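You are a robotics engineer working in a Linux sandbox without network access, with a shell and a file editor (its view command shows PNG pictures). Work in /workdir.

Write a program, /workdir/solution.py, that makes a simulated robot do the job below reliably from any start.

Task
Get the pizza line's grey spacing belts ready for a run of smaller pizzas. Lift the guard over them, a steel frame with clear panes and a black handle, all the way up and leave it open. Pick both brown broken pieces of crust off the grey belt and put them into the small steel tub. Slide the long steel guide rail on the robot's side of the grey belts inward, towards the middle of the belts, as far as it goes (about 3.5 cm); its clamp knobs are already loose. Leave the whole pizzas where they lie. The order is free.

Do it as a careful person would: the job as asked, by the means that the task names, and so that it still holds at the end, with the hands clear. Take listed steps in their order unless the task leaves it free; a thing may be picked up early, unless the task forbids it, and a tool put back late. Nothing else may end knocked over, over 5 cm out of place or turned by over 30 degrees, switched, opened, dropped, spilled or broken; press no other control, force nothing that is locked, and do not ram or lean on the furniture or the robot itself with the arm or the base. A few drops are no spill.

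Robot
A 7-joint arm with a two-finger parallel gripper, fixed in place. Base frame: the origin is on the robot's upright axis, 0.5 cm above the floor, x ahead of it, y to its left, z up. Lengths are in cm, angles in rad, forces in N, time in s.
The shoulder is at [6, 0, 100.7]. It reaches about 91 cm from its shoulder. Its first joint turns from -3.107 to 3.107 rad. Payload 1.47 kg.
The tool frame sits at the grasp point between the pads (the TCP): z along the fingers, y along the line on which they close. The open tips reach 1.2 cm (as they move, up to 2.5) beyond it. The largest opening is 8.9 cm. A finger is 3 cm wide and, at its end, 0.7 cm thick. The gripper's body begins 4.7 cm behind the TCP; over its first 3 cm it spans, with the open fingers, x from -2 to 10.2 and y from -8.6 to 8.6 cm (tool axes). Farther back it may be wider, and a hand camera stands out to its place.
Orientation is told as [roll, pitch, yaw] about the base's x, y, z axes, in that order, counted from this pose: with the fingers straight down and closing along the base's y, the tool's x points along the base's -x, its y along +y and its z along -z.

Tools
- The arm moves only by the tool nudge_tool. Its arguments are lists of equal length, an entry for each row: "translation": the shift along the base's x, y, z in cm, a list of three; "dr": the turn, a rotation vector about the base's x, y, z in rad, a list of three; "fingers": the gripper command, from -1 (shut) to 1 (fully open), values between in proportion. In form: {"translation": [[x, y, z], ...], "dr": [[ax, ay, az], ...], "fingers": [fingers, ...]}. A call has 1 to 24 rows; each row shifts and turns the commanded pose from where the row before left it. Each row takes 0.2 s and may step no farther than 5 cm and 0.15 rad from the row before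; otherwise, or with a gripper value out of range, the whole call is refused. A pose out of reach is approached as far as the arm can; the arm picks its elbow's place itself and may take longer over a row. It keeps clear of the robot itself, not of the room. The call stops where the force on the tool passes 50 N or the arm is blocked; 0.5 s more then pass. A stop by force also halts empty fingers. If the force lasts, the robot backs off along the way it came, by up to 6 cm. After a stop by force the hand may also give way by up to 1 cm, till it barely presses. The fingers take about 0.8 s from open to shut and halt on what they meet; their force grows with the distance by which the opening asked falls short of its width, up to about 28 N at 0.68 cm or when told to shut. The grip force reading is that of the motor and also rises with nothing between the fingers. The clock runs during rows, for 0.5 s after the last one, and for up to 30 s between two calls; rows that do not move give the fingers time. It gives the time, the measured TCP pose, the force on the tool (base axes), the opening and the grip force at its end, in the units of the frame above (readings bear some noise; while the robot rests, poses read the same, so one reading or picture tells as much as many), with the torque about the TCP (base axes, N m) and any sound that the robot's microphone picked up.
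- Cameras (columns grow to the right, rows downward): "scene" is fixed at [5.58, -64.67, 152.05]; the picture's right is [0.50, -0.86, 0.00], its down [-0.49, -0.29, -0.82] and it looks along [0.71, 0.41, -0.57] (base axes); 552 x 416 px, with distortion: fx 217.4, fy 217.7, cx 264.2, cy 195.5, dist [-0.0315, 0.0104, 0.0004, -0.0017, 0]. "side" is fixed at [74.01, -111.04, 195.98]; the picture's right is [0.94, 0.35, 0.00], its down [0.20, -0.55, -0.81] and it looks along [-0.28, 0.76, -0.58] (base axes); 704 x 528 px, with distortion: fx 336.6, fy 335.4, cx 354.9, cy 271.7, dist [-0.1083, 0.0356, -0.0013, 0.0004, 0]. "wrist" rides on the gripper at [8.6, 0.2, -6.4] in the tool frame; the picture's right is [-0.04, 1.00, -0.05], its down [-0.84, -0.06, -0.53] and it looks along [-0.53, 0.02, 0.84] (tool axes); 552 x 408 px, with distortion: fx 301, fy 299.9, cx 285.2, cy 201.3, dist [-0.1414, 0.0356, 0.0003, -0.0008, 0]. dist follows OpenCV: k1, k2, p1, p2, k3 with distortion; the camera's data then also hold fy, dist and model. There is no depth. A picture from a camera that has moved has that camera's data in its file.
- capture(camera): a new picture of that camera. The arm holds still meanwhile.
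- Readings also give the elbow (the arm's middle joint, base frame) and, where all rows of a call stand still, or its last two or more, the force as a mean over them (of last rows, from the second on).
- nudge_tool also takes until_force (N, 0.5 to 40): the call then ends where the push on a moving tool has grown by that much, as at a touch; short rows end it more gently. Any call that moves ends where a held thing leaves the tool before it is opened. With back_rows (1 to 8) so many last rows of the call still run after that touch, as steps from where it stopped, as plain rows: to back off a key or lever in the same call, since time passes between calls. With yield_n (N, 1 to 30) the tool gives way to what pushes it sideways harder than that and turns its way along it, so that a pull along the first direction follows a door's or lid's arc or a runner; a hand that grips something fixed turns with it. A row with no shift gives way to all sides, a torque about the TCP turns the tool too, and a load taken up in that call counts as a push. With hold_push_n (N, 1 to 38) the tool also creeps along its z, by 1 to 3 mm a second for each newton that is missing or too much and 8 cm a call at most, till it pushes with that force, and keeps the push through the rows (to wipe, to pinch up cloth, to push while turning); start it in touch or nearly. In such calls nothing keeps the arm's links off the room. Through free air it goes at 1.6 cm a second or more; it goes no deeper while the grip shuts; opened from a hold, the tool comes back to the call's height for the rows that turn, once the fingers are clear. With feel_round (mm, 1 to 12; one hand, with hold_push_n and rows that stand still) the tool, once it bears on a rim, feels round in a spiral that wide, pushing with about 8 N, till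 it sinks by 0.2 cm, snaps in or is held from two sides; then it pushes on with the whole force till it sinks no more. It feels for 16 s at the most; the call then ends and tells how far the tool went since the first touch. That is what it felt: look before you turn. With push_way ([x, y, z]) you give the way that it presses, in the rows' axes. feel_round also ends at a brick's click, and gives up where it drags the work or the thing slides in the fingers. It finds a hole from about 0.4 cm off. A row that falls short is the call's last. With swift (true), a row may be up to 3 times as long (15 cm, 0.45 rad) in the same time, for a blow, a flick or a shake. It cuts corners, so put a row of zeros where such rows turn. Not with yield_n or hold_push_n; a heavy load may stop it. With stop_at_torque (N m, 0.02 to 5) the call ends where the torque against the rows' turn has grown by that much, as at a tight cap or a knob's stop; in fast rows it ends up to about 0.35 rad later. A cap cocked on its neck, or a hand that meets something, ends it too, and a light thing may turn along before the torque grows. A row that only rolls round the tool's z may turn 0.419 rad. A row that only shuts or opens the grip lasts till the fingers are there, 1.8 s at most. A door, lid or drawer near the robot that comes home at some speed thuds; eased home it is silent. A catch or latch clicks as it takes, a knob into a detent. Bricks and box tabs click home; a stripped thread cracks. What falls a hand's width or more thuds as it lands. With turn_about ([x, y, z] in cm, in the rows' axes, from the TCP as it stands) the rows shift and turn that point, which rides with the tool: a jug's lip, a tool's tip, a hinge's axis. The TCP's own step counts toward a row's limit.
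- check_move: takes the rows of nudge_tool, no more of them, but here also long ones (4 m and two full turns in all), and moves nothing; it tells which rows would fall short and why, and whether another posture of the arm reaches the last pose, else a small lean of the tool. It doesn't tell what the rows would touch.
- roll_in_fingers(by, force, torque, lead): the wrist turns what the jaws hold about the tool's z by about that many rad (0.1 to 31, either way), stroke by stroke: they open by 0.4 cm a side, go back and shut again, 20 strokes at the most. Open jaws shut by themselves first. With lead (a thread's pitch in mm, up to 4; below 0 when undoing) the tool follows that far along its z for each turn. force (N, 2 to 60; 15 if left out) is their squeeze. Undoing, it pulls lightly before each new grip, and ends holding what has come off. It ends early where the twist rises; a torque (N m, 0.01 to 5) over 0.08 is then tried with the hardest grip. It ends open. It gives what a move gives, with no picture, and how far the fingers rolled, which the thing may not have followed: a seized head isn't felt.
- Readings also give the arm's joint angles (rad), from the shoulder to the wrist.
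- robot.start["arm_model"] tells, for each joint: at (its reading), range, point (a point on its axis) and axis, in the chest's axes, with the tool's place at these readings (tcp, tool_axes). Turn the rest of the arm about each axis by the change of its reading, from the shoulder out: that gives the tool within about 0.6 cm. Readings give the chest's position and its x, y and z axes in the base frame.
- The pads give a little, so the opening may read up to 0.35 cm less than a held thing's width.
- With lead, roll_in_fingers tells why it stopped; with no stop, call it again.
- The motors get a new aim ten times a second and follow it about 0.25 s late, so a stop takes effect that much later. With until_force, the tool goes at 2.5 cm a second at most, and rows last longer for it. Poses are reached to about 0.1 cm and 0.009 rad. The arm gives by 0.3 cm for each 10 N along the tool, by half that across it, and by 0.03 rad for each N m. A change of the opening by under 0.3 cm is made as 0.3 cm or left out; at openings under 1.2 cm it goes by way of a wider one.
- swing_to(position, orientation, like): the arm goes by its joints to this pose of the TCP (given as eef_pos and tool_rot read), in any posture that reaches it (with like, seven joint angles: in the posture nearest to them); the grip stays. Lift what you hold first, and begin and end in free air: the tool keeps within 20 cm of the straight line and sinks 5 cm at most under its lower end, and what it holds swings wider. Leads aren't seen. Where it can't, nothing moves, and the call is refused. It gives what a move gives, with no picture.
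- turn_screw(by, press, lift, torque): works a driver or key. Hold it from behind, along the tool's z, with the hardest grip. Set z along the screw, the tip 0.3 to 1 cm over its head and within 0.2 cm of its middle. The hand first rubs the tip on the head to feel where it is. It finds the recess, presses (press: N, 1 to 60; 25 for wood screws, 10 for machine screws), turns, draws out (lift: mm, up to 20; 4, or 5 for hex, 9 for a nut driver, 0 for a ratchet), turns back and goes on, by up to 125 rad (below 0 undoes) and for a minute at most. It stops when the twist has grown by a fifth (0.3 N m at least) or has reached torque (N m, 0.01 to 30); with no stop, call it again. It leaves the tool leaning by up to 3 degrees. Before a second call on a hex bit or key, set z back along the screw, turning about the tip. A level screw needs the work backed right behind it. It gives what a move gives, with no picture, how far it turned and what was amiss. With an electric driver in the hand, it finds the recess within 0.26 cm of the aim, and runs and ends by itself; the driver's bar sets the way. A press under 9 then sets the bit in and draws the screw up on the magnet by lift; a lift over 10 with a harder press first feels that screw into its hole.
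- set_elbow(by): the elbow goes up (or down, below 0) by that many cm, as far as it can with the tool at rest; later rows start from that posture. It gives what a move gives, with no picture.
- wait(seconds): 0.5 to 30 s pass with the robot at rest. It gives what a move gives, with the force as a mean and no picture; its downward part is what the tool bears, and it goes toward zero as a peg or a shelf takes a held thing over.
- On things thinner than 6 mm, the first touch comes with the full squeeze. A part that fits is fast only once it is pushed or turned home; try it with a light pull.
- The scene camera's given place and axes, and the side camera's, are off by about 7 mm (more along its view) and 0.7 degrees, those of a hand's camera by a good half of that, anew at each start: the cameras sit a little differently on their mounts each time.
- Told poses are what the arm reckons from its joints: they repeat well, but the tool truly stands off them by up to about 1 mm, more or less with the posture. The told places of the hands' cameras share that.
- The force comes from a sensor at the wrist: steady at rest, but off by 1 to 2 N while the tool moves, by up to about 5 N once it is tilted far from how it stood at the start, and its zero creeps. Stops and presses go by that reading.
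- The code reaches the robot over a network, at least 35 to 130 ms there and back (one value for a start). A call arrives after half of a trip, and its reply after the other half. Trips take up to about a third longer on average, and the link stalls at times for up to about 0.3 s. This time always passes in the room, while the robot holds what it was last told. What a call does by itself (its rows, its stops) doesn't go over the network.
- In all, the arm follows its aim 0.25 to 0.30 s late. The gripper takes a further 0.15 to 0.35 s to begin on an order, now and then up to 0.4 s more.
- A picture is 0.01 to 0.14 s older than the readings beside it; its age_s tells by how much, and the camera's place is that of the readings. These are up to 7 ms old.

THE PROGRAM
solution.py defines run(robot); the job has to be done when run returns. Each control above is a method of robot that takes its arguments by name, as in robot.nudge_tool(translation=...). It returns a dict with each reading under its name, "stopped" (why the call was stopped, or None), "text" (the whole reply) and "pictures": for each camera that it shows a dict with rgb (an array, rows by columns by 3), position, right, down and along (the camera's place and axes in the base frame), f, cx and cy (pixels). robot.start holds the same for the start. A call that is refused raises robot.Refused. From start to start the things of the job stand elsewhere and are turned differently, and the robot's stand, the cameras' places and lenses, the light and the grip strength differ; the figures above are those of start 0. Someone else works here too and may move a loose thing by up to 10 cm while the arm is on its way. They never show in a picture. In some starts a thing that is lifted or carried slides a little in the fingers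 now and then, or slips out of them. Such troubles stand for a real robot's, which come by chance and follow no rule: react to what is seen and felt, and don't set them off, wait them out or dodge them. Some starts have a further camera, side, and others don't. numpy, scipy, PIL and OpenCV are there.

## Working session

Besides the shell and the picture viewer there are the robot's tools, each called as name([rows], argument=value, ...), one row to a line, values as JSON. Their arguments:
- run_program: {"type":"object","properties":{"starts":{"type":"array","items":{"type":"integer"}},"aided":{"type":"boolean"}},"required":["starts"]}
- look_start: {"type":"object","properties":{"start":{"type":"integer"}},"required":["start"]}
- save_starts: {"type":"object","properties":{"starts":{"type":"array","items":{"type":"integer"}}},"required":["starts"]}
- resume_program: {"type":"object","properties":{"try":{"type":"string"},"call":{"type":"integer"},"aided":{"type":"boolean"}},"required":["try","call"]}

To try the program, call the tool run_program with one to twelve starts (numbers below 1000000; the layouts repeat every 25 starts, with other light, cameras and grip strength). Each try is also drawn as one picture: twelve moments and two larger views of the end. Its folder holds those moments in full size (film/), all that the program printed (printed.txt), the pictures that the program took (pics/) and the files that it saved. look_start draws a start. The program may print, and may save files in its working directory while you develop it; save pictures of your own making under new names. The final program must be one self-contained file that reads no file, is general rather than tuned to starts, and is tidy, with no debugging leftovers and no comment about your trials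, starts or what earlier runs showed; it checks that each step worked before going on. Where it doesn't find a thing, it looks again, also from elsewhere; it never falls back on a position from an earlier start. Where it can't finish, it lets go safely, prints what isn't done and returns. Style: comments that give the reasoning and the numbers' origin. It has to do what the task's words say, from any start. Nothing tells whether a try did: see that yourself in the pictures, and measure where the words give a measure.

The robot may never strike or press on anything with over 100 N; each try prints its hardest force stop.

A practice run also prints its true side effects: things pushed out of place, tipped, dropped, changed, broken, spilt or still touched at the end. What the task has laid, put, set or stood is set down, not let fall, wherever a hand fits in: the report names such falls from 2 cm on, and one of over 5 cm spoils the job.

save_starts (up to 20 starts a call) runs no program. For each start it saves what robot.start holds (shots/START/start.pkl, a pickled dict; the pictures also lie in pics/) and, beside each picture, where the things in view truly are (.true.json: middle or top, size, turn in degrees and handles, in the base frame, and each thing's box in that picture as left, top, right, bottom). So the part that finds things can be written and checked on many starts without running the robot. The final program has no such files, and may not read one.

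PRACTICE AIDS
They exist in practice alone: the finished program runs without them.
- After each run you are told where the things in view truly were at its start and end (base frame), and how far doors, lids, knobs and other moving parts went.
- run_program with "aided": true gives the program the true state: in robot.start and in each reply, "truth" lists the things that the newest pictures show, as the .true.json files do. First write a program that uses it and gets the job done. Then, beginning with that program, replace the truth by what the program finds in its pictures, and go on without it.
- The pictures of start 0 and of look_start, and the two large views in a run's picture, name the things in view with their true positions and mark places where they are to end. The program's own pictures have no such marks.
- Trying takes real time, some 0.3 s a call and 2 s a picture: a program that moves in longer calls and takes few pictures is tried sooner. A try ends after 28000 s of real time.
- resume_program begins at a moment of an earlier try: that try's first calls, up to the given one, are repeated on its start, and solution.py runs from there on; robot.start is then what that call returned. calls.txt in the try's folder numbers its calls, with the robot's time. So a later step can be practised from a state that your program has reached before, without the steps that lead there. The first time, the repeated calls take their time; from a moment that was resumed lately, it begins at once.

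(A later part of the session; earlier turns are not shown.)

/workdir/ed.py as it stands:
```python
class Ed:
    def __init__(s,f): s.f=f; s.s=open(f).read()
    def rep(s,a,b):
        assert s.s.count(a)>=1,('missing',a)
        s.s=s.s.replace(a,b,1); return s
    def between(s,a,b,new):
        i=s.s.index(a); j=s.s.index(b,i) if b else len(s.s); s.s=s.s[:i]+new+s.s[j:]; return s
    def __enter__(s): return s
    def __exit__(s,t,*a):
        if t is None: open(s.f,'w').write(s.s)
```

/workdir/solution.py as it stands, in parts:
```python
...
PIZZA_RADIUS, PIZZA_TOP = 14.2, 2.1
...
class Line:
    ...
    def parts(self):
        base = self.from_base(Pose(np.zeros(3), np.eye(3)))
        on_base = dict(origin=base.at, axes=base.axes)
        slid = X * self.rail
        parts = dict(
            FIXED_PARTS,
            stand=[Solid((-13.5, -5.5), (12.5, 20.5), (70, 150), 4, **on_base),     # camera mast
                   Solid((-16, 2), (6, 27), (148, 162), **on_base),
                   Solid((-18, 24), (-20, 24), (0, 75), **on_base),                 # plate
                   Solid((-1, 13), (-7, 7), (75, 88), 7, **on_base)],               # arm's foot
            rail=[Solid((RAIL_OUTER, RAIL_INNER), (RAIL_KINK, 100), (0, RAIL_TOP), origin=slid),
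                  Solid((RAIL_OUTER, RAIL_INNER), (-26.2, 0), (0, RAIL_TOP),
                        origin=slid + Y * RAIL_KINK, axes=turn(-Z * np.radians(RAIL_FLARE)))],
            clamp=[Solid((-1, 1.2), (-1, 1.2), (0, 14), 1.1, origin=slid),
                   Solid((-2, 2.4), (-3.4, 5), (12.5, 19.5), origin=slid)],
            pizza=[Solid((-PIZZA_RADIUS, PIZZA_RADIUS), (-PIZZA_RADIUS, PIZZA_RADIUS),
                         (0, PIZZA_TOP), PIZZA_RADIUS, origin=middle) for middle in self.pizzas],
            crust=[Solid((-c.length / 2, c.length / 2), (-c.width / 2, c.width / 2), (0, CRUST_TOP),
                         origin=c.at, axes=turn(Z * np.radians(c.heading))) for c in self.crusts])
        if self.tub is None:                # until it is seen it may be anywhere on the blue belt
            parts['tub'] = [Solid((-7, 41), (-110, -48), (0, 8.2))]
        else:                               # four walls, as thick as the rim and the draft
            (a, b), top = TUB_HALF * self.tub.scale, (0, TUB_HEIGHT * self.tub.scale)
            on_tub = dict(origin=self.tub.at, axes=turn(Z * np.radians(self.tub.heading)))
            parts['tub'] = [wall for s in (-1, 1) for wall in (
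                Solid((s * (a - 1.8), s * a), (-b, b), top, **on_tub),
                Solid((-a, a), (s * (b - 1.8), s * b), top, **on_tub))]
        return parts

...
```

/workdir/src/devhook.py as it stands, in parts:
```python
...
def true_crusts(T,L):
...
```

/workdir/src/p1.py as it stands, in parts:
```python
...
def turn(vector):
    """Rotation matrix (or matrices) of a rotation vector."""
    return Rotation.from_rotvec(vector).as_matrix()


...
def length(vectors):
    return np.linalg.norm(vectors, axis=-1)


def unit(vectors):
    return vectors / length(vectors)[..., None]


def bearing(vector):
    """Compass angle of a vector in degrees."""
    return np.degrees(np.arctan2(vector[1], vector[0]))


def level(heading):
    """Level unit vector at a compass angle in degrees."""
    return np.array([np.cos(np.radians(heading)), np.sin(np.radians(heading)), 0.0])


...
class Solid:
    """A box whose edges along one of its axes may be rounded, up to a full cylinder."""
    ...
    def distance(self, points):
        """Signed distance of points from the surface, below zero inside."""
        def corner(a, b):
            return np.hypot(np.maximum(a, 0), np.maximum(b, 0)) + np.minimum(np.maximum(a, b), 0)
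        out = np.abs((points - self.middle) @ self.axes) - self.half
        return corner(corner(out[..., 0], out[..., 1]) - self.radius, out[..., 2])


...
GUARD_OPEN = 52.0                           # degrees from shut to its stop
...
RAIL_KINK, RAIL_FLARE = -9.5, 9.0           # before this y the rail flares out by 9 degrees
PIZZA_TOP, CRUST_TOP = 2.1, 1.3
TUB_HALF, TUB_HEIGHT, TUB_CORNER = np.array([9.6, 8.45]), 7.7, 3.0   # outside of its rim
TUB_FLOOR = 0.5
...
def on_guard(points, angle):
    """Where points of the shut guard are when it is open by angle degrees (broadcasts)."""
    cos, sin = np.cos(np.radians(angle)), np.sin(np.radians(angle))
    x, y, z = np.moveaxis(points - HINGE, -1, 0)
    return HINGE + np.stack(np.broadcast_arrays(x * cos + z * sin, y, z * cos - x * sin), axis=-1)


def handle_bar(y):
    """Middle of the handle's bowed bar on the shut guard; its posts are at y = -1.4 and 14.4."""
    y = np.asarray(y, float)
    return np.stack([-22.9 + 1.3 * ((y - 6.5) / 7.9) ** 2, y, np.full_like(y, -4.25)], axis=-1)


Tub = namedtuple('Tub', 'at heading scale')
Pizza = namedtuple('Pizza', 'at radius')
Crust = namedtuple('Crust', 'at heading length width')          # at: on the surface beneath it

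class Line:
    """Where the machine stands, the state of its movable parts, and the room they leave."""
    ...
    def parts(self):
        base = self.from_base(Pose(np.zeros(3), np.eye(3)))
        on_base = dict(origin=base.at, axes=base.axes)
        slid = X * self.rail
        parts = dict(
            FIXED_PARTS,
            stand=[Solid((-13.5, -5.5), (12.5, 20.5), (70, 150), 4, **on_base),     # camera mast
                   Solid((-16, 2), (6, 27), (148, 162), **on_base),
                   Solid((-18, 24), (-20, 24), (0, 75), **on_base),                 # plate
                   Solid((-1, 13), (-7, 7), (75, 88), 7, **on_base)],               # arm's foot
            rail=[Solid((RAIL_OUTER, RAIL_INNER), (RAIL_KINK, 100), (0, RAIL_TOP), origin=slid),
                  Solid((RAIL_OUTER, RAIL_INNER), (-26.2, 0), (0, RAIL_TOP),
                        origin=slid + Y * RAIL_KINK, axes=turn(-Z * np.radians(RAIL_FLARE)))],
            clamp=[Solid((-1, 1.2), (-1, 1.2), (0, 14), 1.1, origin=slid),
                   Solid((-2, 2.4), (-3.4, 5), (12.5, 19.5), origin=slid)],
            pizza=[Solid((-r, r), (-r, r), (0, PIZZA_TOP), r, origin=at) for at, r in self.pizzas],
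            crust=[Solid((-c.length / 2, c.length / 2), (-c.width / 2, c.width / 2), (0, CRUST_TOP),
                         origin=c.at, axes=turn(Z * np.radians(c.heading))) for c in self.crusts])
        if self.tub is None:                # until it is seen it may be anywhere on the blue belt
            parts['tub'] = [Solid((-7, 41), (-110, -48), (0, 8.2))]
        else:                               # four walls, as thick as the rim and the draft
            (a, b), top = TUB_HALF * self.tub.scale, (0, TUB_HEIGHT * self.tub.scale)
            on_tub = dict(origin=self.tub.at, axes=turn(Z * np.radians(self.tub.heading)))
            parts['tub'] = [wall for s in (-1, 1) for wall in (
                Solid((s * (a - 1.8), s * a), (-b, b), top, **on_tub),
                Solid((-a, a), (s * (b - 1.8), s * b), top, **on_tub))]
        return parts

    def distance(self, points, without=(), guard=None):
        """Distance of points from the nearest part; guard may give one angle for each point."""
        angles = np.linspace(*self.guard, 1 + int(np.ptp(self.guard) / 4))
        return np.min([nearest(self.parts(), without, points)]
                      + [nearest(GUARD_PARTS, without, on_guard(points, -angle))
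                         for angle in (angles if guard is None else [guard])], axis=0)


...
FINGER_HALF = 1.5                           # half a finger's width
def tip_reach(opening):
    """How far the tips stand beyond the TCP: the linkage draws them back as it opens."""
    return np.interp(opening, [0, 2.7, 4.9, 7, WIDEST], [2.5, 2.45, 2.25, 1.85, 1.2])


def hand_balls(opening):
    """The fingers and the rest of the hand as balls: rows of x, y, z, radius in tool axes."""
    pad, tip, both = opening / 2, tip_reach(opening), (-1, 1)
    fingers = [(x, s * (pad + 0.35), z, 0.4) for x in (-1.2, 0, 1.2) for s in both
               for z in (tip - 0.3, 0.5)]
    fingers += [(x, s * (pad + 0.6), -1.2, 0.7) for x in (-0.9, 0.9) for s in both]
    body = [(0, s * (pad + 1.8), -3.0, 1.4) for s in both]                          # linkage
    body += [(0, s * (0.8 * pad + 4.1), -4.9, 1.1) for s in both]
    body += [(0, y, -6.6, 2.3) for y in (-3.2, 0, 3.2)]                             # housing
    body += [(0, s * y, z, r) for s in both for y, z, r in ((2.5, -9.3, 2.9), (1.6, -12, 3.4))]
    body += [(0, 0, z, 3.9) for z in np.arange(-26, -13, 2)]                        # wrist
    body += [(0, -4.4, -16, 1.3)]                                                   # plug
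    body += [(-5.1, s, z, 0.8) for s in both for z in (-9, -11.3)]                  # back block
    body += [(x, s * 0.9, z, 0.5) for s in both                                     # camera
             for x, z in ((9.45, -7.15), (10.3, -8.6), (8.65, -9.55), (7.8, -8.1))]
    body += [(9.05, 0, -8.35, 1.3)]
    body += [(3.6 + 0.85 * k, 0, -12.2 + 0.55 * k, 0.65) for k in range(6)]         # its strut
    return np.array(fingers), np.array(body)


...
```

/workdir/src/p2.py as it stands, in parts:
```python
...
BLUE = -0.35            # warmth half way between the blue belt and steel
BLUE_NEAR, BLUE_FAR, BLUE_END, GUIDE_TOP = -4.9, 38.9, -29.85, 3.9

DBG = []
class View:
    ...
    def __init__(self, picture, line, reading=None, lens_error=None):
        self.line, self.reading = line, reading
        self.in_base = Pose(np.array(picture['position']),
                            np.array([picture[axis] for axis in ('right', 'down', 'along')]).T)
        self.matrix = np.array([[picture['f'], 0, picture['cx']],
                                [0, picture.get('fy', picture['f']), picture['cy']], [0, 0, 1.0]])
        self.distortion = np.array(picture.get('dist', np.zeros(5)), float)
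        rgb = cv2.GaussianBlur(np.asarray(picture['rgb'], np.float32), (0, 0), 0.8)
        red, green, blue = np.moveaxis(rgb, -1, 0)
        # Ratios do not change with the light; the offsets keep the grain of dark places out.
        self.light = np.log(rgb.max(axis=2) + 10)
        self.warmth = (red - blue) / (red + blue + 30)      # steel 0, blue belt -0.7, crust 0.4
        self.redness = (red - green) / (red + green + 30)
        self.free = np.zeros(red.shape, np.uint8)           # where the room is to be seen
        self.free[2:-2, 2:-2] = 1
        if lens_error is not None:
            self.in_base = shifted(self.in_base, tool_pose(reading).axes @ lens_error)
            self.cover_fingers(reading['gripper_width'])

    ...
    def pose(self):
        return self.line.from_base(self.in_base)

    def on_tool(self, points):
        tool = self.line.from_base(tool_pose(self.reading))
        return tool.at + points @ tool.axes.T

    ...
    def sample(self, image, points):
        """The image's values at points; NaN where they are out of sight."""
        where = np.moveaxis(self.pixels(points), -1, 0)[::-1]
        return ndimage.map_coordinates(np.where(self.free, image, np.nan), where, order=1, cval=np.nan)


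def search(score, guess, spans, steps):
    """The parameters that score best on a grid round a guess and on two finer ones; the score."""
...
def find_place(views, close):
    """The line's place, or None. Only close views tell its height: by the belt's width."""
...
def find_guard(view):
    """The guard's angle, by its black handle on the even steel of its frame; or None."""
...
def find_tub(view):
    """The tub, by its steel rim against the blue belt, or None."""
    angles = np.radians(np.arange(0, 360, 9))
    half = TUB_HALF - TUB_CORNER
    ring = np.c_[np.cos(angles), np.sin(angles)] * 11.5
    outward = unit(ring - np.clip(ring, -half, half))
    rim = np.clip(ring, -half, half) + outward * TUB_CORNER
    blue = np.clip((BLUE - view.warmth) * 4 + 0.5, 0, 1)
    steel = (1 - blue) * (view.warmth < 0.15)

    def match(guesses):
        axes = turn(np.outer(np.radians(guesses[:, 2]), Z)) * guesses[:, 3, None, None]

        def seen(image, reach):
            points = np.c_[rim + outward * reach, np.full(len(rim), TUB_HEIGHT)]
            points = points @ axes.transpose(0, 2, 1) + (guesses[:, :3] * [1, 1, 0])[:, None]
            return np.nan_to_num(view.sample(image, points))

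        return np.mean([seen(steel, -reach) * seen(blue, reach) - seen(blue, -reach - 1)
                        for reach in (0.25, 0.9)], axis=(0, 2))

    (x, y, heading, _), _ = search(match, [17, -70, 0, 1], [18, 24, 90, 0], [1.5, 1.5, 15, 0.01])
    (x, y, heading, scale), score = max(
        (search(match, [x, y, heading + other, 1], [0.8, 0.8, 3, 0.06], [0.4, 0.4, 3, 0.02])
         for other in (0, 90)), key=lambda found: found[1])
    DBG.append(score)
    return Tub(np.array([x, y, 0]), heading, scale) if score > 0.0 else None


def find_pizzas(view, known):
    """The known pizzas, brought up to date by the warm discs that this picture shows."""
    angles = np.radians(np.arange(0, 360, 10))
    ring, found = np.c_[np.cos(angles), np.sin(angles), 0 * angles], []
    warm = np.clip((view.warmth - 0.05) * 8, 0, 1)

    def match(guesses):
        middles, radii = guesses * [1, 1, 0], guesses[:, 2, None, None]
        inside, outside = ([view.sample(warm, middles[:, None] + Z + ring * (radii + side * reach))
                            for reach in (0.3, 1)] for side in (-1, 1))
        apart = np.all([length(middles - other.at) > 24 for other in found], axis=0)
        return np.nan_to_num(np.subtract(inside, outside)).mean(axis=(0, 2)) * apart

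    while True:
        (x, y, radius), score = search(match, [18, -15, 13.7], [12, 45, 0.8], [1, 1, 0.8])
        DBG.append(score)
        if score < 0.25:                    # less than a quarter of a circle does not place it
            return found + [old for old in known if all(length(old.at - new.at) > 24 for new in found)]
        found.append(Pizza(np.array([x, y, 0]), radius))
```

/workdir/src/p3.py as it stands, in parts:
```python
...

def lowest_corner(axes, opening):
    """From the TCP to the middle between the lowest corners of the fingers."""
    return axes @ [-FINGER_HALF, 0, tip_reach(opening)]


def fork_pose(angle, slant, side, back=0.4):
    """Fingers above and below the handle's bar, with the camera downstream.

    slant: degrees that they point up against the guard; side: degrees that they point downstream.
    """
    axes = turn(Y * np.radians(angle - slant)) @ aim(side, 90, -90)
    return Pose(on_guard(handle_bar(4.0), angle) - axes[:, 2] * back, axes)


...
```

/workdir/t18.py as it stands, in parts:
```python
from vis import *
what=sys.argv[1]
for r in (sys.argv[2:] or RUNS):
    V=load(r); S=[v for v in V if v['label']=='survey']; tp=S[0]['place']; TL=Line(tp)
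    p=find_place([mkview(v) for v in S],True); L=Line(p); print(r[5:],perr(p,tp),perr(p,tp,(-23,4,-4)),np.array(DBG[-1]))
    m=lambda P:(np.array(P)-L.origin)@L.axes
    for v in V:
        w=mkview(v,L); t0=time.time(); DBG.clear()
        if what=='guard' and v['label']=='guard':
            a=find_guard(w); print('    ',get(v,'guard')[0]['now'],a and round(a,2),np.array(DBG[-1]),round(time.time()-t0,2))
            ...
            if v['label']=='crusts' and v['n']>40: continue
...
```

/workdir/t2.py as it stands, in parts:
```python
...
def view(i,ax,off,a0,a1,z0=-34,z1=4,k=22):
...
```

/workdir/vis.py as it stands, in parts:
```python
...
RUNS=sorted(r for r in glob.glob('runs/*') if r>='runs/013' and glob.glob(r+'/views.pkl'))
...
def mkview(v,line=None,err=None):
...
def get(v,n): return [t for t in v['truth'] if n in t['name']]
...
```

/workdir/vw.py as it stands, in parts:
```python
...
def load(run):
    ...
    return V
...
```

```bash
cd /workdir && cat > t20.py <<'E'
from vis import *
import os,warnings
warnings.simplefilter('ignore')
D=[]
for r in RUNS:
    V=load(r); S=[v for v in V if v['label']=='survey']; L=Line(find_place([mkview(v) for v in S],True))
    D+=[(r,mkview(v,L),get(v,'guard')[0]['now']) for v in V if v['label']=='guard']
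ends=handle_bar([-1.4,14.4])
def groups(offs,outs):
    bar=[[(*p,o) for p in handle_bar(ys) for o in offs] for ys in np.linspace(-2,15,12).reshape(3,4)]
    feet=[[(*e+X*f,o) for f in (0,1.1,2.2) for o in (-.6,0,.4)] for e in ends]
    side=[[(*p,s*o) for p in handle_bar(ys) for o in outs] for ys in np.linspace(2,11,8).reshape(2,4) for s in (-1,1)]
    bey=[[(*e+1.3*X+Y*s*b,o) for b in (2.8,3.6) for o in (-.8,0,.8)] for s,e in zip((-1,1),ends)]
    return bar+feet,side+bey
def samp(w,G,g):
    out=[]
    for P in G:
        P=np.array(P); m=on_guard(P[:,:3],g[:,:1])+g[:,1:,None]*Y; a=unit(np.cross(m-w.pose.at,Y)); out.append(w.sample(w.light,m+a*P[:,3:]))
    return out
g=np.stack(np.meshgrid(np.arange(-3,55,.1),np.arange(-1.5,1.6,.3)),-1).reshape(-1,2)
B,S=groups((-.5,0,.3),(1.25,2))
R={}
for r,w,a in D:
    b,s=samp(w,B,g),samp(w,S,g); bb,ss=np.hstack(b),np.hstack(s); al=np.hstack([bb,ss]); sd=np.hypot(np.nanstd(al,1),.1)
    ok=np.isfinite(al).mean(1)>.8
    bm=np.array([np.nanmean(x,1) for x in b]); sm=np.array([np.nanmean(x,1) for x in s])
    sc=dict(ncc=(np.nanmean(ss,1)-np.nanmean(bb,1))/sd/2,
      minmax=(np.nanmin(sm,0)-np.nanmax(bm,0))/sd,
      minmean=(np.nanmin(sm,0)-np.nanmean(bm,0))/sd,
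      meanmax=(np.nanmean(sm,0)-np.nanmax(bm,0))/sd,
      q=(np.nanpercentile(ss,10,1)-np.nanpercentile(bb,85,1))/sd,
      auc=np.nanmean(np.tanh((ss[:,:,None]-bb[:,None])*8),(1,2)),
      fisher=(np.nanmean(ss,1)-np.nanmean(bb,1))/(np.nanstd(sm,0)+np.nanstd(bm,0)+.1))
    for k,v in sc.items():
        v=np.where(ok,v,-9); near=abs(g[:,0]-a)<1.5; R.setdefault(k,[]).append((v[near].max(),v[~near].max(),g[near][v[near].argmax(),0]-a))
for k,v in R.items(): print(k); print(np.array(v).T)
E
OMP_NUM_THREADS=1 python3 t20.py
```

```text
ncc
[[ 0.86  0.79  0.86  0.91  0.94  0.85  0.93  0.87  0.94  0.91  0.83  0.88  0.79  0.81  0.88  0.92  0.79  0.96  0.84  0.92]
 [ 0.64  0.75  0.51  0.53  0.57  0.68  0.5   0.56  0.47  0.66  0.56  0.6   0.44  0.37  0.72  0.58  0.46  0.65  0.63  0.64]
 [-0.2  -0.8  -0.1  -0.4  -0.3  -0.3   0.    0.2  -0.5  -0.1  -0.3  -0.1  -0.6  -0.3  -0.3   0.   -0.1   0.1  -0.3  -0.3 ]]
minmax
[[ 1.35  0.78  1.17  1.46  1.54  0.96  1.52  1.02  1.61  1.18  1.03  1.18  0.9   0.81  1.43  1.44  0.83  1.66  1.38  1.27]
 [ 0.07  0.4   0.09 -0.41  0.11  0.43 -0.09  0.04 -0.18  0.01  0.28 -0.1  -0.17  0.05  0.67 -0.02 -0.4   0.26  0.35  0.38]
 [-0.4  -0.6  -0.3  -0.3  -0.4  -0.3   0.   -0.1  -0.5  -0.4  -0.3   0.   -0.7  -0.3  -0.3   0.1  -0.1   0.2  -0.4  -0.3 ]]
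minmean
[[ 1.43  0.9   1.38  1.55  1.69  1.13  1.68  1.15  1.68  1.34  1.31  1.32  1.21  1.08  1.6   1.54  1.11  1.71  1.58  1.5 ]
 [ 0.47  0.71  0.79  0.31  0.66  0.81  0.09  0.33  0.31  0.36  0.58  0.41  0.42  0.34  0.99  0.23  0.37  0.83  0.73  0.6 ]
 [-0.4  -0.7  -0.3  -0.3  -0.3  -0.5   0.   -0.1  -0.5   0.   -0.3   0.   -0.6  -0.4  -0.3   0.   -0.1  -0.1  -0.3  -0.3 ]]
meanmax
[[ 1.53  1.43  1.44  1.69  1.74  1.63  1.71  1.64  1.82  1.81  1.39  1.66  1.27  1.42  1.58  1.73  1.35  1.89  1.49  1.68]
 [ 0.81  1.06  0.68  0.36  0.85  0.93  0.84  0.94  0.53  0.93  0.71  0.72  0.4   0.5   0.86  0.92  0.24  0.88  1.03  1.19]
 [-0.3  -0.6  -0.2  -0.4  -0.3  -0.3   0.    0.2  -0.5   0.1  -0.3   0.   -0.6  -0.3  -0.3   0.   -0.1   0.2  -0.4  -0.2 ]]
q
[[ 1.05  0.68  0.88  1.02  1.13  0.67  1.29  0.9   1.25  1.1   0.68  0.91  0.58  0.7   0.86  1.28  0.35  1.51  0.8   1.01]
 [-0.21  0.11 -0.39 -0.45 -0.04 -0.11 -0.64 -0.2  -0.79 -0.12 -0.26 -0.05 -0.66 -0.19  0.26 -0.05 -0.68 -0.09 -0.08 -0.12]
 [-0.2  -0.9  -0.1  -0.4  -0.3  -0.2   0.    0.2  -0.5  -0.2  -0.3  -0.1  -0.6  -0.4  -0.3   0.   -0.1   0.   -0.4  -0.3 ]]
auc
[[ 0.98  0.91  0.96  0.99  1.    0.98  1.    0.98  1.    1.    0.98  1.    0.94  0.95  1.    0.99  0.93  1.    1.    1.  ]
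 [ 0.76  0.87  0.63  0.61  0.69  0.8   0.55  0.62  0.55  0.76  0.7   0.72  0.53  0.46  0.9   0.76  0.57  0.78  0.75  0.7 ]
 [-0.2  -0.9  -0.1  -0.2  -0.3  -0.3   0.    0.2  -0.5   0.   -0.3   0.   -0.6  -0.4  -0.3   0.   -0.1   0.2  -0.4  -0.3 ]]
fisher
[[ 5.35  1.93  3.37  4.59  5.13  2.54  3.89  2.62  5.24  3.06  2.62  2.61  2.12  2.26  3.55  3.93  2.15  3.94  3.59  2.97]
 [ 0.86  1.36  0.92  0.64  1.03  1.29  1.09  1.01  0.89  0.91  1.37  0.78  0.59  0.63  1.36  0.83  0.67  1.11  1.12  1.38]
 [-0.5  -0.6  -0.3  -0.5  -0.3  -0.6  -0.2  -0.2  -0.5  -0.5   0.   -0.5  -0.4  -0.7  -0.2   0.2   0.1  -0.1  -0.1  -0.2 ]]
```

```bash
cd /workdir && python3 - <<'E'
from ed import Ed
with Ed('/workdir/src/p2.py') as e:
    e.between('def find_guard','def find_tub','''def find_guard(view):
    """The guard's angle, by its black handle on the lighter steel of its frame; or None."""
    ends = handle_bar([-1.4, 14.4])
    # Points on the handle and all round it; the fourth number is a step across the line of sight.
    black = [(*point, off) for point in handle_bar(np.linspace(-2, 15, 12)) for off in (-0.5, 0, 0.3)]
    black += [(*end + X * foot, off) for end in ends for foot in (0, 1.1, 2.2) for off in (-0.6, 0, 0.4)]
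    steel = [(*point, off) for point in handle_bar(np.linspace(2, 11, 8)) for off in (-2, -1.25, 1.25, 2)]
    steel += [(*end + 1.3 * X + Y * side * beyond, off) for side, end in zip((-1, 1), ends)
              for beyond in (2.8, 3.6) for off in (-0.8, 0, 0.8)]
    points = np.array(black + steel)

    def gap(guesses):                       # between the darkest steel and the lightest black
        middles = on_guard(points[:, :3], guesses[:, :1]) + guesses[:, 1:, None] * Y
        across = unit(np.cross(middles - view.pose.at, Y))
        light = np.ma.masked_invalid(view.sample(view.light, middles + across * points[:, 3:]))
        light = (light - light.mean(axis=1)[:, None]) / np.hypot(light.std(axis=1), 0.1)[:, None]
        return (np.percentile(light[:, len(black):].filled(0.5), 10, axis=1)
                - np.percentile(light[:, :len(black)].filled(-0.5), 85, axis=1)
                - 4 * np.maximum(np.ma.getmaskarray(light).mean(axis=1) - 0.1, 0))

    (angle, shift), score = search(gap, [GUARD_OPEN / 2, 0], [GUARD_OPEN / 2 + 3, 1.5], [0.1, 0.3])
    DBG.append((shift, score, search(lambda g: gap(g) - 9 * (abs(g[:, 0] - angle) < 1.5), [GUARD_OPEN / 2, 0], [GUARD_OPEN / 2 + 3, 1.5], [0.1, 0.3])[1]))
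    # The sheen on the bar's upper side makes it look 0.2 degrees low.
    return max(angle + 0.2, 0.0) if score > 0.3 else None


''')
E
export OMP_NUM_THREADS=1; python3 t18.py guard | grep -v start | paste - - ; python3 t18.py tub | head -64
```

```text
     6.3 6.3 [ 0.3   0.71 -0.08] 0.22	     52.0 51.33 [-0.67  0.58  0.32] 0.23
     6.7 6.8 [ 0.4   0.9  -0.26] 0.21	     52.0 51.8 [ 0.07  1.03 -0.43] 0.21
     7.9 7.74 [ 0.1   1.27 -0.18] 0.21	     52.0 51.93 [ 0.17  0.77 -0.1 ] 0.22
     8.1 8.29 [-0.27  1.33 -0.46] 0.2	     52.0 52.4 [-0.2   0.92 -0.18] 0.22
     6.6 6.3 [ 0.9   0.93 -0.57] 0.19	     52.0 52.1 [ 0.87  1.09 -0.16] 0.19
     -0.0 0.0 [-0.5   0.76 -0.13] 0.19	     52.0 52.08 [-0.23  1.09 -0.04] 0.19
     -0.0 0.0 [ 0.23  0.6  -0.41] 0.19	     52.0 51.82 [ 0.13  0.78 -0.17] 0.19
     -0.0 0.0 [0.13 0.98 0.49] 0.19	     52.0 52.19 [0.53 1.09 0.01] 0.19
     -0.0 0.09 [-0.07  0.46 -0.78] 0.19	     52.0 52.11 [ 0.1   1.25 -0.07] 0.19
     -0.0 0.0 [0.67 0.85 0.29] 0.19	     52.0 51.92 [ 0.7   1.09 -0.06] 0.19
013_start0 [-0.33  0.33  0.16  0.6 ] [-0.58 -0.02  0.16  0.6 ] [0.14 0.2  0.02]
     survey [-0.06  0.81  0.03 -0.02  0.97  0.62]
     survey [-0.06  0.69  0.36 -0.01  0.97  0.53]
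     crusts [16.65 21.49 53.36 -0.    0.06  0.55]
     overtub [ 0.15  0.06  0.36 -0.02  0.66  0.52]
     overtub [ 0.23  0.02  1.36 -0.03  0.66  0.59]
     tubcheck [-0.02  0.44  0.36 -0.02  0.82  0.53]
013_start18 [-0.45 -0.31  0.07  0.07] [-0.48 -0.35  0.07  0.07] [0.16 0.16 0.03]
     survey [-0.26  0.29 -0.26 -0.01  0.96  0.53]
     survey [-0.3   0.25  0.08 -0.01  0.97  0.54]
     crusts [21.47 19.79 23.74 -0.04  0.07  0.47]
     overtub [ 0.11 -0.03  0.41 -0.02  0.52  0.54]
     overtub [ 0.11  0.05 -0.26 -0.02  0.59  0.53]
     tubcheck [-0.09  0.03 -0.26 -0.02  0.94  0.54]
013_start19 [-0.27 -0.54  0.07 -0.04] [-0.25 -0.52  0.07 -0.04] [0.16 0.19 0.02]
     survey [-0.16  0.23 -0.71 -0.    0.92  0.54]
     survey [-0.21  0.19 -0.04 -0.01  0.96  0.52]
     crusts [ 32.    18.39 -10.71   0.01   0.09   0.48]
     overtub [-0.02 -0.13 -0.04 -0.03  0.55  0.51]
     overtub [ 0.15 -0.16  0.63 -0.03  0.57  0.51]
     tubcheck [-0.08 -0.03 -0.71 -0.02  0.87  0.55]
014_start1 [ 0.1  -0.08  0.15  0.16] [ 0.03 -0.17  0.15  0.16] [0.17 0.18 0.03]
     survey [-0.14  0.5  -0.45 -0.    0.54  0.52]
     survey [-0.06  0.3   0.22 -0.    0.98  0.55]
     crusts [ 27.39  25.19 -82.11   0.03   0.1    0.49]
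     overtub [ 0.09 -0.09  1.22 -0.02  0.6   0.54]
     overtub [ 0.08  0.09  0.22 -0.01  0.68  0.55]
     tubcheck [-0.05  0.04 -0.11 -0.01  0.91  0.58]
014_start2 [ 0.08  0.19 -0.43  0.05] [ 0.06  0.16 -0.43  0.05] [0.18 0.19 0.02]
     survey [-0.19  0.34 -0.36  0.01  0.63  0.55]
     survey [-0.02  0.34 -0.36  0.    0.97  0.56]
     crusts [26.36 25.02  6.31 -0.04  0.12  0.5 ]
     overtub [ 0.02 -0.03 -0.36 -0.01  0.78  0.6 ]
     overtub [ 0.05  0.06 -0.69 -0.01  0.75  0.6 ]
     tubcheck [ 0.1   0.1  -0.36 -0.    0.85  0.6 ]
014_start3 [ 0.46 -0.24  0.21 -0.25] [ 0.56 -0.09  0.21 -0.25] [0.16 0.19 0.02]
     survey [-0.03  0.71 -0.68 -0.02  0.56  0.54]
     survey [ 0.12  0.13 -0.35 -0.01  0.98  0.59]
     crusts [  3.07  23.12 -80.01   0.04   0.07   0.54]
     overtub [ 0.17 -0.24 -0.68 -0.03  0.74  0.58]
     overtub [-0.   -0.2  -0.01 -0.03  0.7   0.54]
     tubcheck [ 0.17 -0.24  0.65 -0.01  0.8   0.56]
014_start32 [-0.04  0.23 -0.14  0.17] [-0.11  0.14 -0.14  0.17] [0.16 0.17 0.04]
     survey [-0.05  0.77 -0.1  -0.02  0.39  0.53]
     survey [-0.09  0.57 -0.1  -0.01  0.97  0.56]
     crusts [25.58 23.29 69.23  0.07  0.05  0.5 ]
     overtub [ 0.17  0.28 -0.77 -0.01  0.56  0.53]
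     overtub [ 0.08  0.28 -1.43 -0.01  0.58  0.53]
     tubcheck [ 0.12  0.36 -0.43 -0.01  0.93  0.54]
014_start38 [0.1  0.01 0.25 0.32] [-0.04 -0.18  0.25  0.32] [0.17 0.19 0.02]
     survey [  0.63   1.67 -89.77  -0.09   0.51   0.53]
     survey [ 0.11  0.21 -0.1   0.01  0.95  0.54]
     crusts [  4.65  21.14 -50.1    0.03   0.03   0.48]
     overtub [ 0.15 -0.09 -0.77 -0.03  0.78  0.54]
     overtub [ 0.06 -0.26  0.23 -0.03  0.68  0.54]
     tubcheck [ 0.02 -0.04 -0.1  -0.01  0.8   0.55]
014_start4 [-0.07  0.12 -0.06 -0.14] [-0.01  0.2  -0.06 -0.14] [0.16 0.18 0.03]
     survey [-0.41  0.57 -0.97 -0.    0.43  0.52]
     survey [-0.2   0.27 -0.64  0.    0.94  0.55]
     crusts [-2.9  19.92 55.03  0.08  0.03  0.49]
     overtub [ 0.08 -0.05 -0.3  -0.01  0.76  0.57]
     overtub [ 0.04 -0.05 -0.97 -0.01  0.75  0.57]
     tubcheck [-0.07 -0.05  0.03 -0.01  0.85  0.55]
014_start44 [-0.09  0.04 -0.16  0.03] [-0.1   0.02 -0.16  0.03] [0.13 0.19 0.03]
```

```bash
cd /workdir && export OMP_NUM_THREADS=1; python3 t18.py pizza | head -36 | cut -c1-110
```

```text
013_start0 [-0.33  0.33  0.16  0.6 ] [-0.58 -0.02  0.16  0.6 ] [0.14 0.2  0.02]
     survey [ 16.67 -36.89  13.79] [19.   13.   13.43] [0.7  0.32 0.06] 0.27
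     survey [ 16.56 -36.89  13.97] [18.78 12.89 13.52] [0.73 0.5  0.05] 0.27
     crusts [19.33 13.56 13.61] [ 16.89 -36.56  13.88] [0.54 0.38 0.06] 0.26
013_start18 [-0.45 -0.31  0.07  0.07] [-0.48 -0.35  0.07  0.07] [0.16 0.16 0.03]
     survey [ 16.78 -36.67  13.88] [19.67 13.   13.17] [0.78 0.47 0.07] 0.28
     survey [ 16.67 -36.67  13.88] [20.   13.89 14.14] [0.76 0.56 0.06] 0.26
     crusts [19.89 13.78 13.61] [ 17.11 -36.56  13.88] [0.6  0.43 0.05] 0.27
013_start19 [-0.27 -0.54  0.07 -0.04] [-0.25 -0.52  0.07 -0.04] [0.16 0.19 0.02]
     survey [ 16.78 -36.56  13.79] [0.72 0.11] 0.17
     survey [ 16.78 -36.56  13.97] [19.56 13.89 13.97] [0.79 0.35 0.05] 0.26
     crusts [20.   14.   13.61] [ 16.89 -36.33  14.06] [0.49 0.52 0.09] 0.27
014_start1 [ 0.1  -0.08  0.15  0.16] [ 0.03 -0.17  0.15  0.16] [0.17 0.18 0.03]
     survey [ 16.67 -36.67  13.88] [19.   14.44 14.14] [0.8  0.59 0.05] 0.27
     survey [ 16.67 -36.67  13.97] [0.83 0.18] 0.17
     crusts [18.89 14.44 14.14] [ 16.67 -36.67  13.97] [0.58 0.46 0.09] 0.26
014_start2 [ 0.08  0.19 -0.43  0.05] [ 0.06  0.16 -0.43  0.05] [0.18 0.19 0.02]
     survey [ 16.67 -37.    13.88] [19.33 14.44 13.97] [0.7  0.56 0.1 ] 0.27
     survey [ 16.89 -36.89  13.97] [0.7  0.24] 0.17
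     crusts [19.56 14.67 14.23] [ 16.89 -37.11  14.06] [0.69 0.57 0.06] 0.26
014_start3 [ 0.46 -0.24  0.21 -0.25] [ 0.56 -0.09  0.21 -0.25] [0.16 0.19 0.02]
     survey [ 16.67 -36.56  13.79] [19.89 14.56 13.97] [0.52 0.47 0.07] 0.27
     survey [ 16.67 -36.89  13.88] [0.61 0.13] 0.17
     crusts [19.44 14.33 13.97] [ 16.44 -36.67  13.79] [0.42 0.28 0.14] 0.27
014_start32 [-0.04  0.23 -0.14  0.17] [-0.11  0.14 -0.14  0.17] [0.16 0.17 0.04]
     survey [ 16.78 -36.67  13.88] [19.   13.33 13.08] [0.74 0.42 0.09] 0.27
     survey [ 16.78 -36.78  13.88] [0.78 0.1 ] 0.17
     crusts [19.33 14.33 13.97] [ 16.67 -36.67  13.97] [0.49 0.44 0.08] 0.27
014_start38 [0.1  0.01 0.25 0.32] [-0.04 -0.18  0.25  0.32] [0.17 0.19 0.02]
     survey [ 16.89 -37.    13.88] [17.89 11.67 11.83] [0.57 0.33 0.07] 0.28
     survey [ 16.56 -37.11  13.79] [0.62 0.16] 0.17
     crusts [18.89 13.67 13.61] [ 16.89 -36.67  14.06] [0.52 0.45 0.05] 0.27
014_start4 [-0.07  0.12 -0.06 -0.14] [-0.01  0.2  -0.06 -0.14] [0.16 0.18 0.03]
     survey [ 16.89 -36.89  13.97] [19.33 12.78 12.9 ] [0.72 0.36 0.09] 0.28
     survey [ 16.89 -37.    13.97] [0.74 0.17] 0.18
     crusts [19.56 13.89 13.79] [ 16.44 -36.56  13.88] [0.47 0.4  0.14] 0.26
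```

```bash
cd /workdir && python3 - <<'E'
from ed import Ed
with Ed('/workdir/src/p1.py') as e:
    e.rep("Pizza = namedtuple('Pizza', 'at radius')\n","")
    e.rep("PIZZA_TOP, CRUST_TOP = 2.1, 1.3\n","PIZZA_RADIUS, PIZZA_TOP = 14.0, 2.1\nCRUST_TOP = 1.3\n")
    e.rep('''            pizza=[Solid((-r, r), (-r, r), (0, PIZZA_TOP), r, origin=at) for at, r in self.pizzas],
''','''            pizza=[Solid((-PIZZA_RADIUS, PIZZA_RADIUS), (-PIZZA_RADIUS, PIZZA_RADIUS),
                         (0, PIZZA_TOP), PIZZA_RADIUS, origin=middle) for middle in self.pizzas],
''')
with Ed('/workdir/src/p2.py') as e:
    e.rep("np.full(len(rim), TUB_HEIGHT)","np.full(len(rim), TUB_HEIGHT - 0.3)")
    e.rep("for reach in (0.25, 0.9)], axis=(0, 2))","for reach in (0.25, 0.9)], axis=(0, 2)) - 8 * (guesses[:, 3] - 1) ** 2")
    e.rep("heading, scale) if score > 0.0 else None","heading, scale) if score > 0.35 else None")
    e.between('def find_pizzas',None,'''def find_pizzas(view, known):
    """The known pizzas' middles, brought up to date by the warm discs that this picture shows."""
    ring = np.array([level(heading) for heading in range(0, 360, 10)])
    warm, found = np.clip((view.warmth - 0.05) * 8, 0, 1), []

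    def apart(middles):
        return np.all([length(middles - other) > 1.7 * PIZZA_RADIUS for other in found], axis=0)

    def match(middles):
        inside, outside = ([view.sample(warm, middles[:, None] + Z + ring * (PIZZA_RADIUS + side * reach))
                            for reach in (0.3, 1)] for side in (-1, 1))
        return np.nan_to_num(np.subtract(inside, outside)).mean(axis=(0, 2)) * apart(middles)

    while True:
        middle, score = search(match, [18, -15, 0], [12, 45, 0], [1, 1, 1e-3])
        if score < 0.25:                    # less than a quarter of a circle does not place it
            return found + [old for old in known if apart(old)]
        found.append(middle)


def map_points(xs, ys, z):
    """A level grid of points."""
    return np.stack(np.meshgrid(np.arange(*xs, MAP_STEP), np.arange(*ys, MAP_STEP), z), axis=-1)[:, :, 0]


def find_crusts(view):
    """The crusts in plain sight outside the tub: small warm patches on a map of the belts."""
    line, crusts = view.line, []
    points = map_points((BLUE_NEAR, BLUE_FAR), (-95, 40), CRUST_TOP / 2)
    warmth = view.sample(view.warmth, points)
    warm = warmth > WARM
    higher = points + (view.pose.at - points) * (PIZZA_TOP - CRUST_TOP / 2) / view.pose.at[2]
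    for middle, sight in itertools.product(line.pizzas, (points, higher)):
        warm &= length((sight - middle)[..., :2]) > PIZZA_RADIUS + 0.3
    disc = cv2.getStructuringElement(cv2.MORPH_ELLIPSE, (7, 7))       # drops rims and cables
    patches, count = ndimage.label(cv2.morphologyEx(np.uint8(warm), cv2.MORPH_OPEN, disc))
    for patch in (patches == k + 1 for k in range(count)):
        (x, y), sides, heading = cv2.minAreaRect(np.float32(points[patch][:, :2]))
        spread = np.linalg.eigh(np.cov(points[patch][:, :2].T))
        middle = points[patch].mean(axis=0)
        around = warmth[cv2.dilate(np.uint8(patch), disc) > patch]
        sight = np.linspace(middle, view.pose.at, 60)[:-5]
        DBG.append(np.r_[middle[:2], x, y, sorted(sides), np.sqrt(12 * spread[0]), patch.sum() * MAP_STEP ** 2, np.median(warmth[patch]), np.median(view.sample(view.redness, points[patch])), np.mean(around < WARM), line.distance(sight, ('belts', 'crust', 'pizza')).min()])
        if (1.2 < min(sides) < 4.5 and 2.8 < max(sides) < 9 and np.mean(around < WARM) > 0.6
                and line.distance(sight, ('belts', 'crust', 'pizza')).min() > 0.4):
            crusts.append(Crust(middle * [1, 1, 0], bearing(spread[1][:, 1]), *np.sqrt(12 * spread[0])[::-1]))
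    return crusts


def holds_crust(view):
    """Whether the gap between the pads, at the corner that pinches, is filled with crust."""
    corner = lowest_corner(np.eye(3), view.reading['gripper_width'])
    points = corner + np.array([(x, 0, -z) for x in np.arange(0.1, 1.6, 0.2) for z in (0.2, 0.6, 1)])
    DBG.append(np.nanpercentile(view.sample(view.warmth, view.on_tool(points)), (10, 50, 90)))
    return np.mean(view.sample(view.warmth, view.on_tool(points)) > 1.5 * WARM) > 0.4


def crust_area(view, tub):
    """Square centimetres of the tub's floor that are covered with crust; its walls only mirror."""
    a, b = TUB_HALF * tub.scale - 2.6
    points = tub.at + map_points((-a, a), (-b, b), TUB_FLOOR + CRUST_TOP / 2) @ turn(Z * np.radians(tub.heading)).T
    return np.sum(view.sample(view.warmth, points) > 1.5 * WARM) * MAP_STEP ** 2
''')
    e.rep("BLUE_NEAR, BLUE_FAR,","WARM = 0.12\nMAP_STEP = 0.15\nBLUE_NEAR, BLUE_FAR,")
    e.rep("        self.redness =","        self.warmth -= np.median(np.r_[0, self.warmth[np.abs(self.warmth) < 0.15]])  # colour cast\n        self.redness =")
with Ed('/workdir/src/p3.py') as e:
    e.between('def lowest_corner','def fork_pose','')
with Ed('/workdir/src/p1.py') as e:
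    e.rep('def hand_balls','''def lowest_corner(axes, opening):
    """From the TCP to the middle between the lowest corners of the fingers."""
    return axes @ [-FINGER_HALF, 0, tip_reach(opening)]


def hand_balls''')
E
cat > t21.py <<'E'
from vis import *
R={}
for r in (sys.argv[1:] or RUNS):
    V=load(r); S=[v for v in V if v['label']=='survey']; tp=S[0]['place']
    p=find_place([mkview(v) for v in S],True); L=Line(p); m=lambda P:(np.array(P)-L.origin)@L.axes
    for v in V:
        w=mkview(v,L); lab=v['label']; a=get(v,'guard')[0]['now']; L.guard=(a,a)
        if lab in('survey','crusts'): L.pizzas=find_pizzas(w,L.pizzas)
        if lab=='survey': L.tub=find_tub(w) or L.tub
        DBG.clear()
        if lab in('crusts','close','lost','end','tubcheck'):
            t0=time.time(); C=find_crusts(w); T=[c for c in true_crusts(v['truth'],L) if length(c.at-L.tub.at)>9]; R.setdefault('time',[]).append([time.time()-t0])
            C=[c for c in C if length(c.at-L.tub.at)>8]
            for t in T:
                c=min(C,key=lambda c:length(c.at-t.at),default=None); k=lab+('L' if t.length>5.2 else 'S')
                if c is None or length(c.at-t.at)>1.5: print(r,lab,v['n'],'MISS',t); continue
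                d=min(DBG,key=lambda d:length(d[:2]-t.at[:2]))
                R.setdefault(k,[]).append(np.r_[(c.at-t.at)[:2],(c.heading-t.heading+90)%180-90,t.width,t.length,d[4:]])
            for c in C:
                if not any(length(c.at-t.at)<1.5 for t in T): print(r,lab,v['n'],'FALSE',min(DBG,key=lambda d:length(d[:2]-c.at[:2])))
        if lab in('held','overtub','laid','close'):
            h=holds_crust(w); R.setdefault('h'+lab,[]).append(np.r_[h,DBG[-1]])
        if lab in('overtub','laid','tubcheck'): R.setdefault('a'+r,[]).append('%s %.1f'%(lab[0],crust_area(w,L.tub)))
for k,v in R.items():
    if k[0]=='a': print(k,*v)
    else: v=np.array(v); print(k,len(v)); print('  ',v.mean(0)); print('  ',v.min(0)); print('  ',v.max(0))
E
OMP_NUM_THREADS=1 python3 t21.py
```

```text
runs/014_start2 end 88 FALSE [31.93 31.98 32.   32.05  1.5   5.1   1.4   4.67  6.68  0.24  0.04  0.88  0.49]
runs/014_start3 close 36 MISS Crust(at=array([ 22.52, -12.54,   0.  ]), heading=20.947948455810547, length=4.4643025398254395, width=3.1471879482269287)
runs/014_start32 close 35 MISS Crust(at=array([ 23.17, -12.97,   0.  ]), heading=20.396320343017578, length=4.531002998352051, width=3.120720386505127)
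runs/014_start38 close 37 MISS Crust(at=array([ 23.02, -12.8 ,   0.  ]), heading=19.2413272857666, length=4.569464206695557, width=3.072570562362671)
runs/014_start44 close 45 MISS Crust(at=array([ 23.14, -12.8 ,   0.  ]), heading=15.40549373626709, length=4.516857147216797, width=3.13049578666687)
runs/014_start44 crusts 68 MISS Crust(at=array([  7.66, -10.99,   0.  ]), heading=-10.235511779785156, length=6.200807094573975, width=2.4561328887939453)
runs/014_start44 crusts 68 FALSE [  9.87 -11.06   9.72 -10.93   2.55   2.85   2.24   2.64   6.03   0.25   0.08   0.8    7.14]
runs/014_start44 close 71 MISS Crust(at=array([ 23.14, -12.8 ,   0.  ]), heading=15.40549373626709, length=4.516857147216797, width=3.13049578666687)
runs/014_start6 close 35 MISS Crust(at=array([ 23.11, -12.23,   0.  ]), heading=14.23539924621582, length=4.417108058929443, width=3.140064001083374)
time 85
   [0.08]
   [0.06]
   [0.1]
crustsL 11
   [ 0.05  0.05  1.45  2.79  6.23  3.28  6.69  2.9   6.54 18.54  0.31  0.12  0.96  8.74]
   [-0.28 -0.31 -1.97  2.75  6.18  3.1   6.5   2.75  6.36 17.1   0.28  0.1   0.88  8.2 ]
   [ 0.35  0.36  4.57  2.83  6.3   3.48  6.96  3.03  6.74 19.82  0.34  0.16  0.99  9.14]
crustsS 25
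   [-0.06  0.07  7.18  3.09  4.5   3.2   5.23  2.89  4.85 14.26  0.29  0.11  0.96  5.59]
   [-0.42 -0.28 -2.91  2.75  4.42  2.96  4.98  2.71  4.75 13.18  0.25  0.08  0.94  3.61]
   [ 0.3   0.47 11.52  3.18  4.57  3.37  5.41  3.07  4.99 15.41  0.33  0.16  0.98  8.25]
closeL 12
   [-0.    0.    0.56  2.76  6.22  3.17  6.84  2.74  6.62 17.56  0.32  0.13  0.95  5.  ]
   [-0.42 -0.18 -2.9   2.46  6.18  2.94  6.15  2.37  6.04 14.78  0.27  0.1   0.75  3.99]
   [ 0.2   0.17  4.29  2.83  6.3   3.35  7.16  2.88  7.3  19.06  0.36  0.17  0.99  5.65]
closeS 19
   [-0.14  0.03  7.67  3.09  4.5   3.17  5.02  2.86  4.64 13.52  0.32  0.12  0.9   3.33]
   [ -1.    -0.22 -17.3    2.75   4.42   2.84   3.48   2.56   3.36   9.52   0.27   0.09   0.71   1.65]
   [ 0.22  0.17 32.44  3.18  4.57  3.34  5.41  3.06  4.98 15.34  0.35  0.16  0.96  5.  ]
hclose 25
   [ 0.   -0.    0.01  0.02]
   [ 0.   -0.02 -0.01 -0.  ]
   [0.   0.07 0.09 0.15]
hheld 25
   [1.   0.35 0.39 0.41]
   [1.   0.28 0.33 0.34]
   [1.   0.42 0.46 0.49]
hovertub 22
   [1.   0.31 0.35 0.38]
   [1.   0.25 0.28 0.3 ]
   [1.   0.39 0.42 0.44]
aruns/013_start0 o 23.0 l 14.2 o 30.7 l 15.5 t 16.3
hlaid 22
   [ 0.   -0.    0.    0.02]
   [ 0.   -0.03 -0.01 -0.  ]
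   [0.   0.   0.01 0.16]
aruns/013_start18 o 9.6 l 14.2 o 24.0 l 26.0 t 29.4
aruns/013_start19 o 9.3 l 14.3 o 22.9 l 18.6 t 19.2
aruns/014_start1 o 16.8 l 14.6 o 19.2 l 22.6 t 30.1
aruns/014_start2 o 15.9 l 15.0 o 23.7 l 17.9 t 20.1
aruns/014_start3 o 19.7 l 13.4 o 22.3 l 19.4 t 19.5
aruns/014_start32 o 17.7 l 15.2 o 25.4 l 20.1 t 21.8
aruns/014_start38 o 18.0 l 13.6 o 20.3 l 18.9 t 19.2
lostS 3
   [ 0.18 -0.03  5.75  2.9   4.54  3.28  5.37  2.98  4.93 14.82  0.26  0.08  0.97  5.85]
   [-0.1  -0.48  0.64  2.75  4.52  3.15  5.26  2.87  4.89 14.17  0.25  0.08  0.96  3.43]
   [ 0.33  0.23 13.47  3.13  4.57  3.48  5.45  3.19  4.98 15.91  0.28  0.09  0.98  7.2 ]
aruns/014_start4 o 11.4 l 13.5 o 20.2 l 18.3 t 19.2
lostL 1
   [ 0.25  0.29  1.1   2.46  6.2   3.14  6.92  2.56  6.94 16.58  0.27  0.1   0.98  5.85]
   [ 0.25  0.29  1.1   2.46  6.2   3.14  6.92  2.56  6.94 16.58  0.27  0.1   0.98  5.85]
   [ 0.25  0.29  1.1   2.46  6.2   3.14  6.92  2.56  6.94 16.58  0.27  0.1   0.98  5.85]
aruns/014_start44 o 15.3 l 12.4 o 21.0 l 21.7 t 20.9
aruns/014_start6 o 16.7 l 14.2 o 24.6 l 20.0 t 21.0
```

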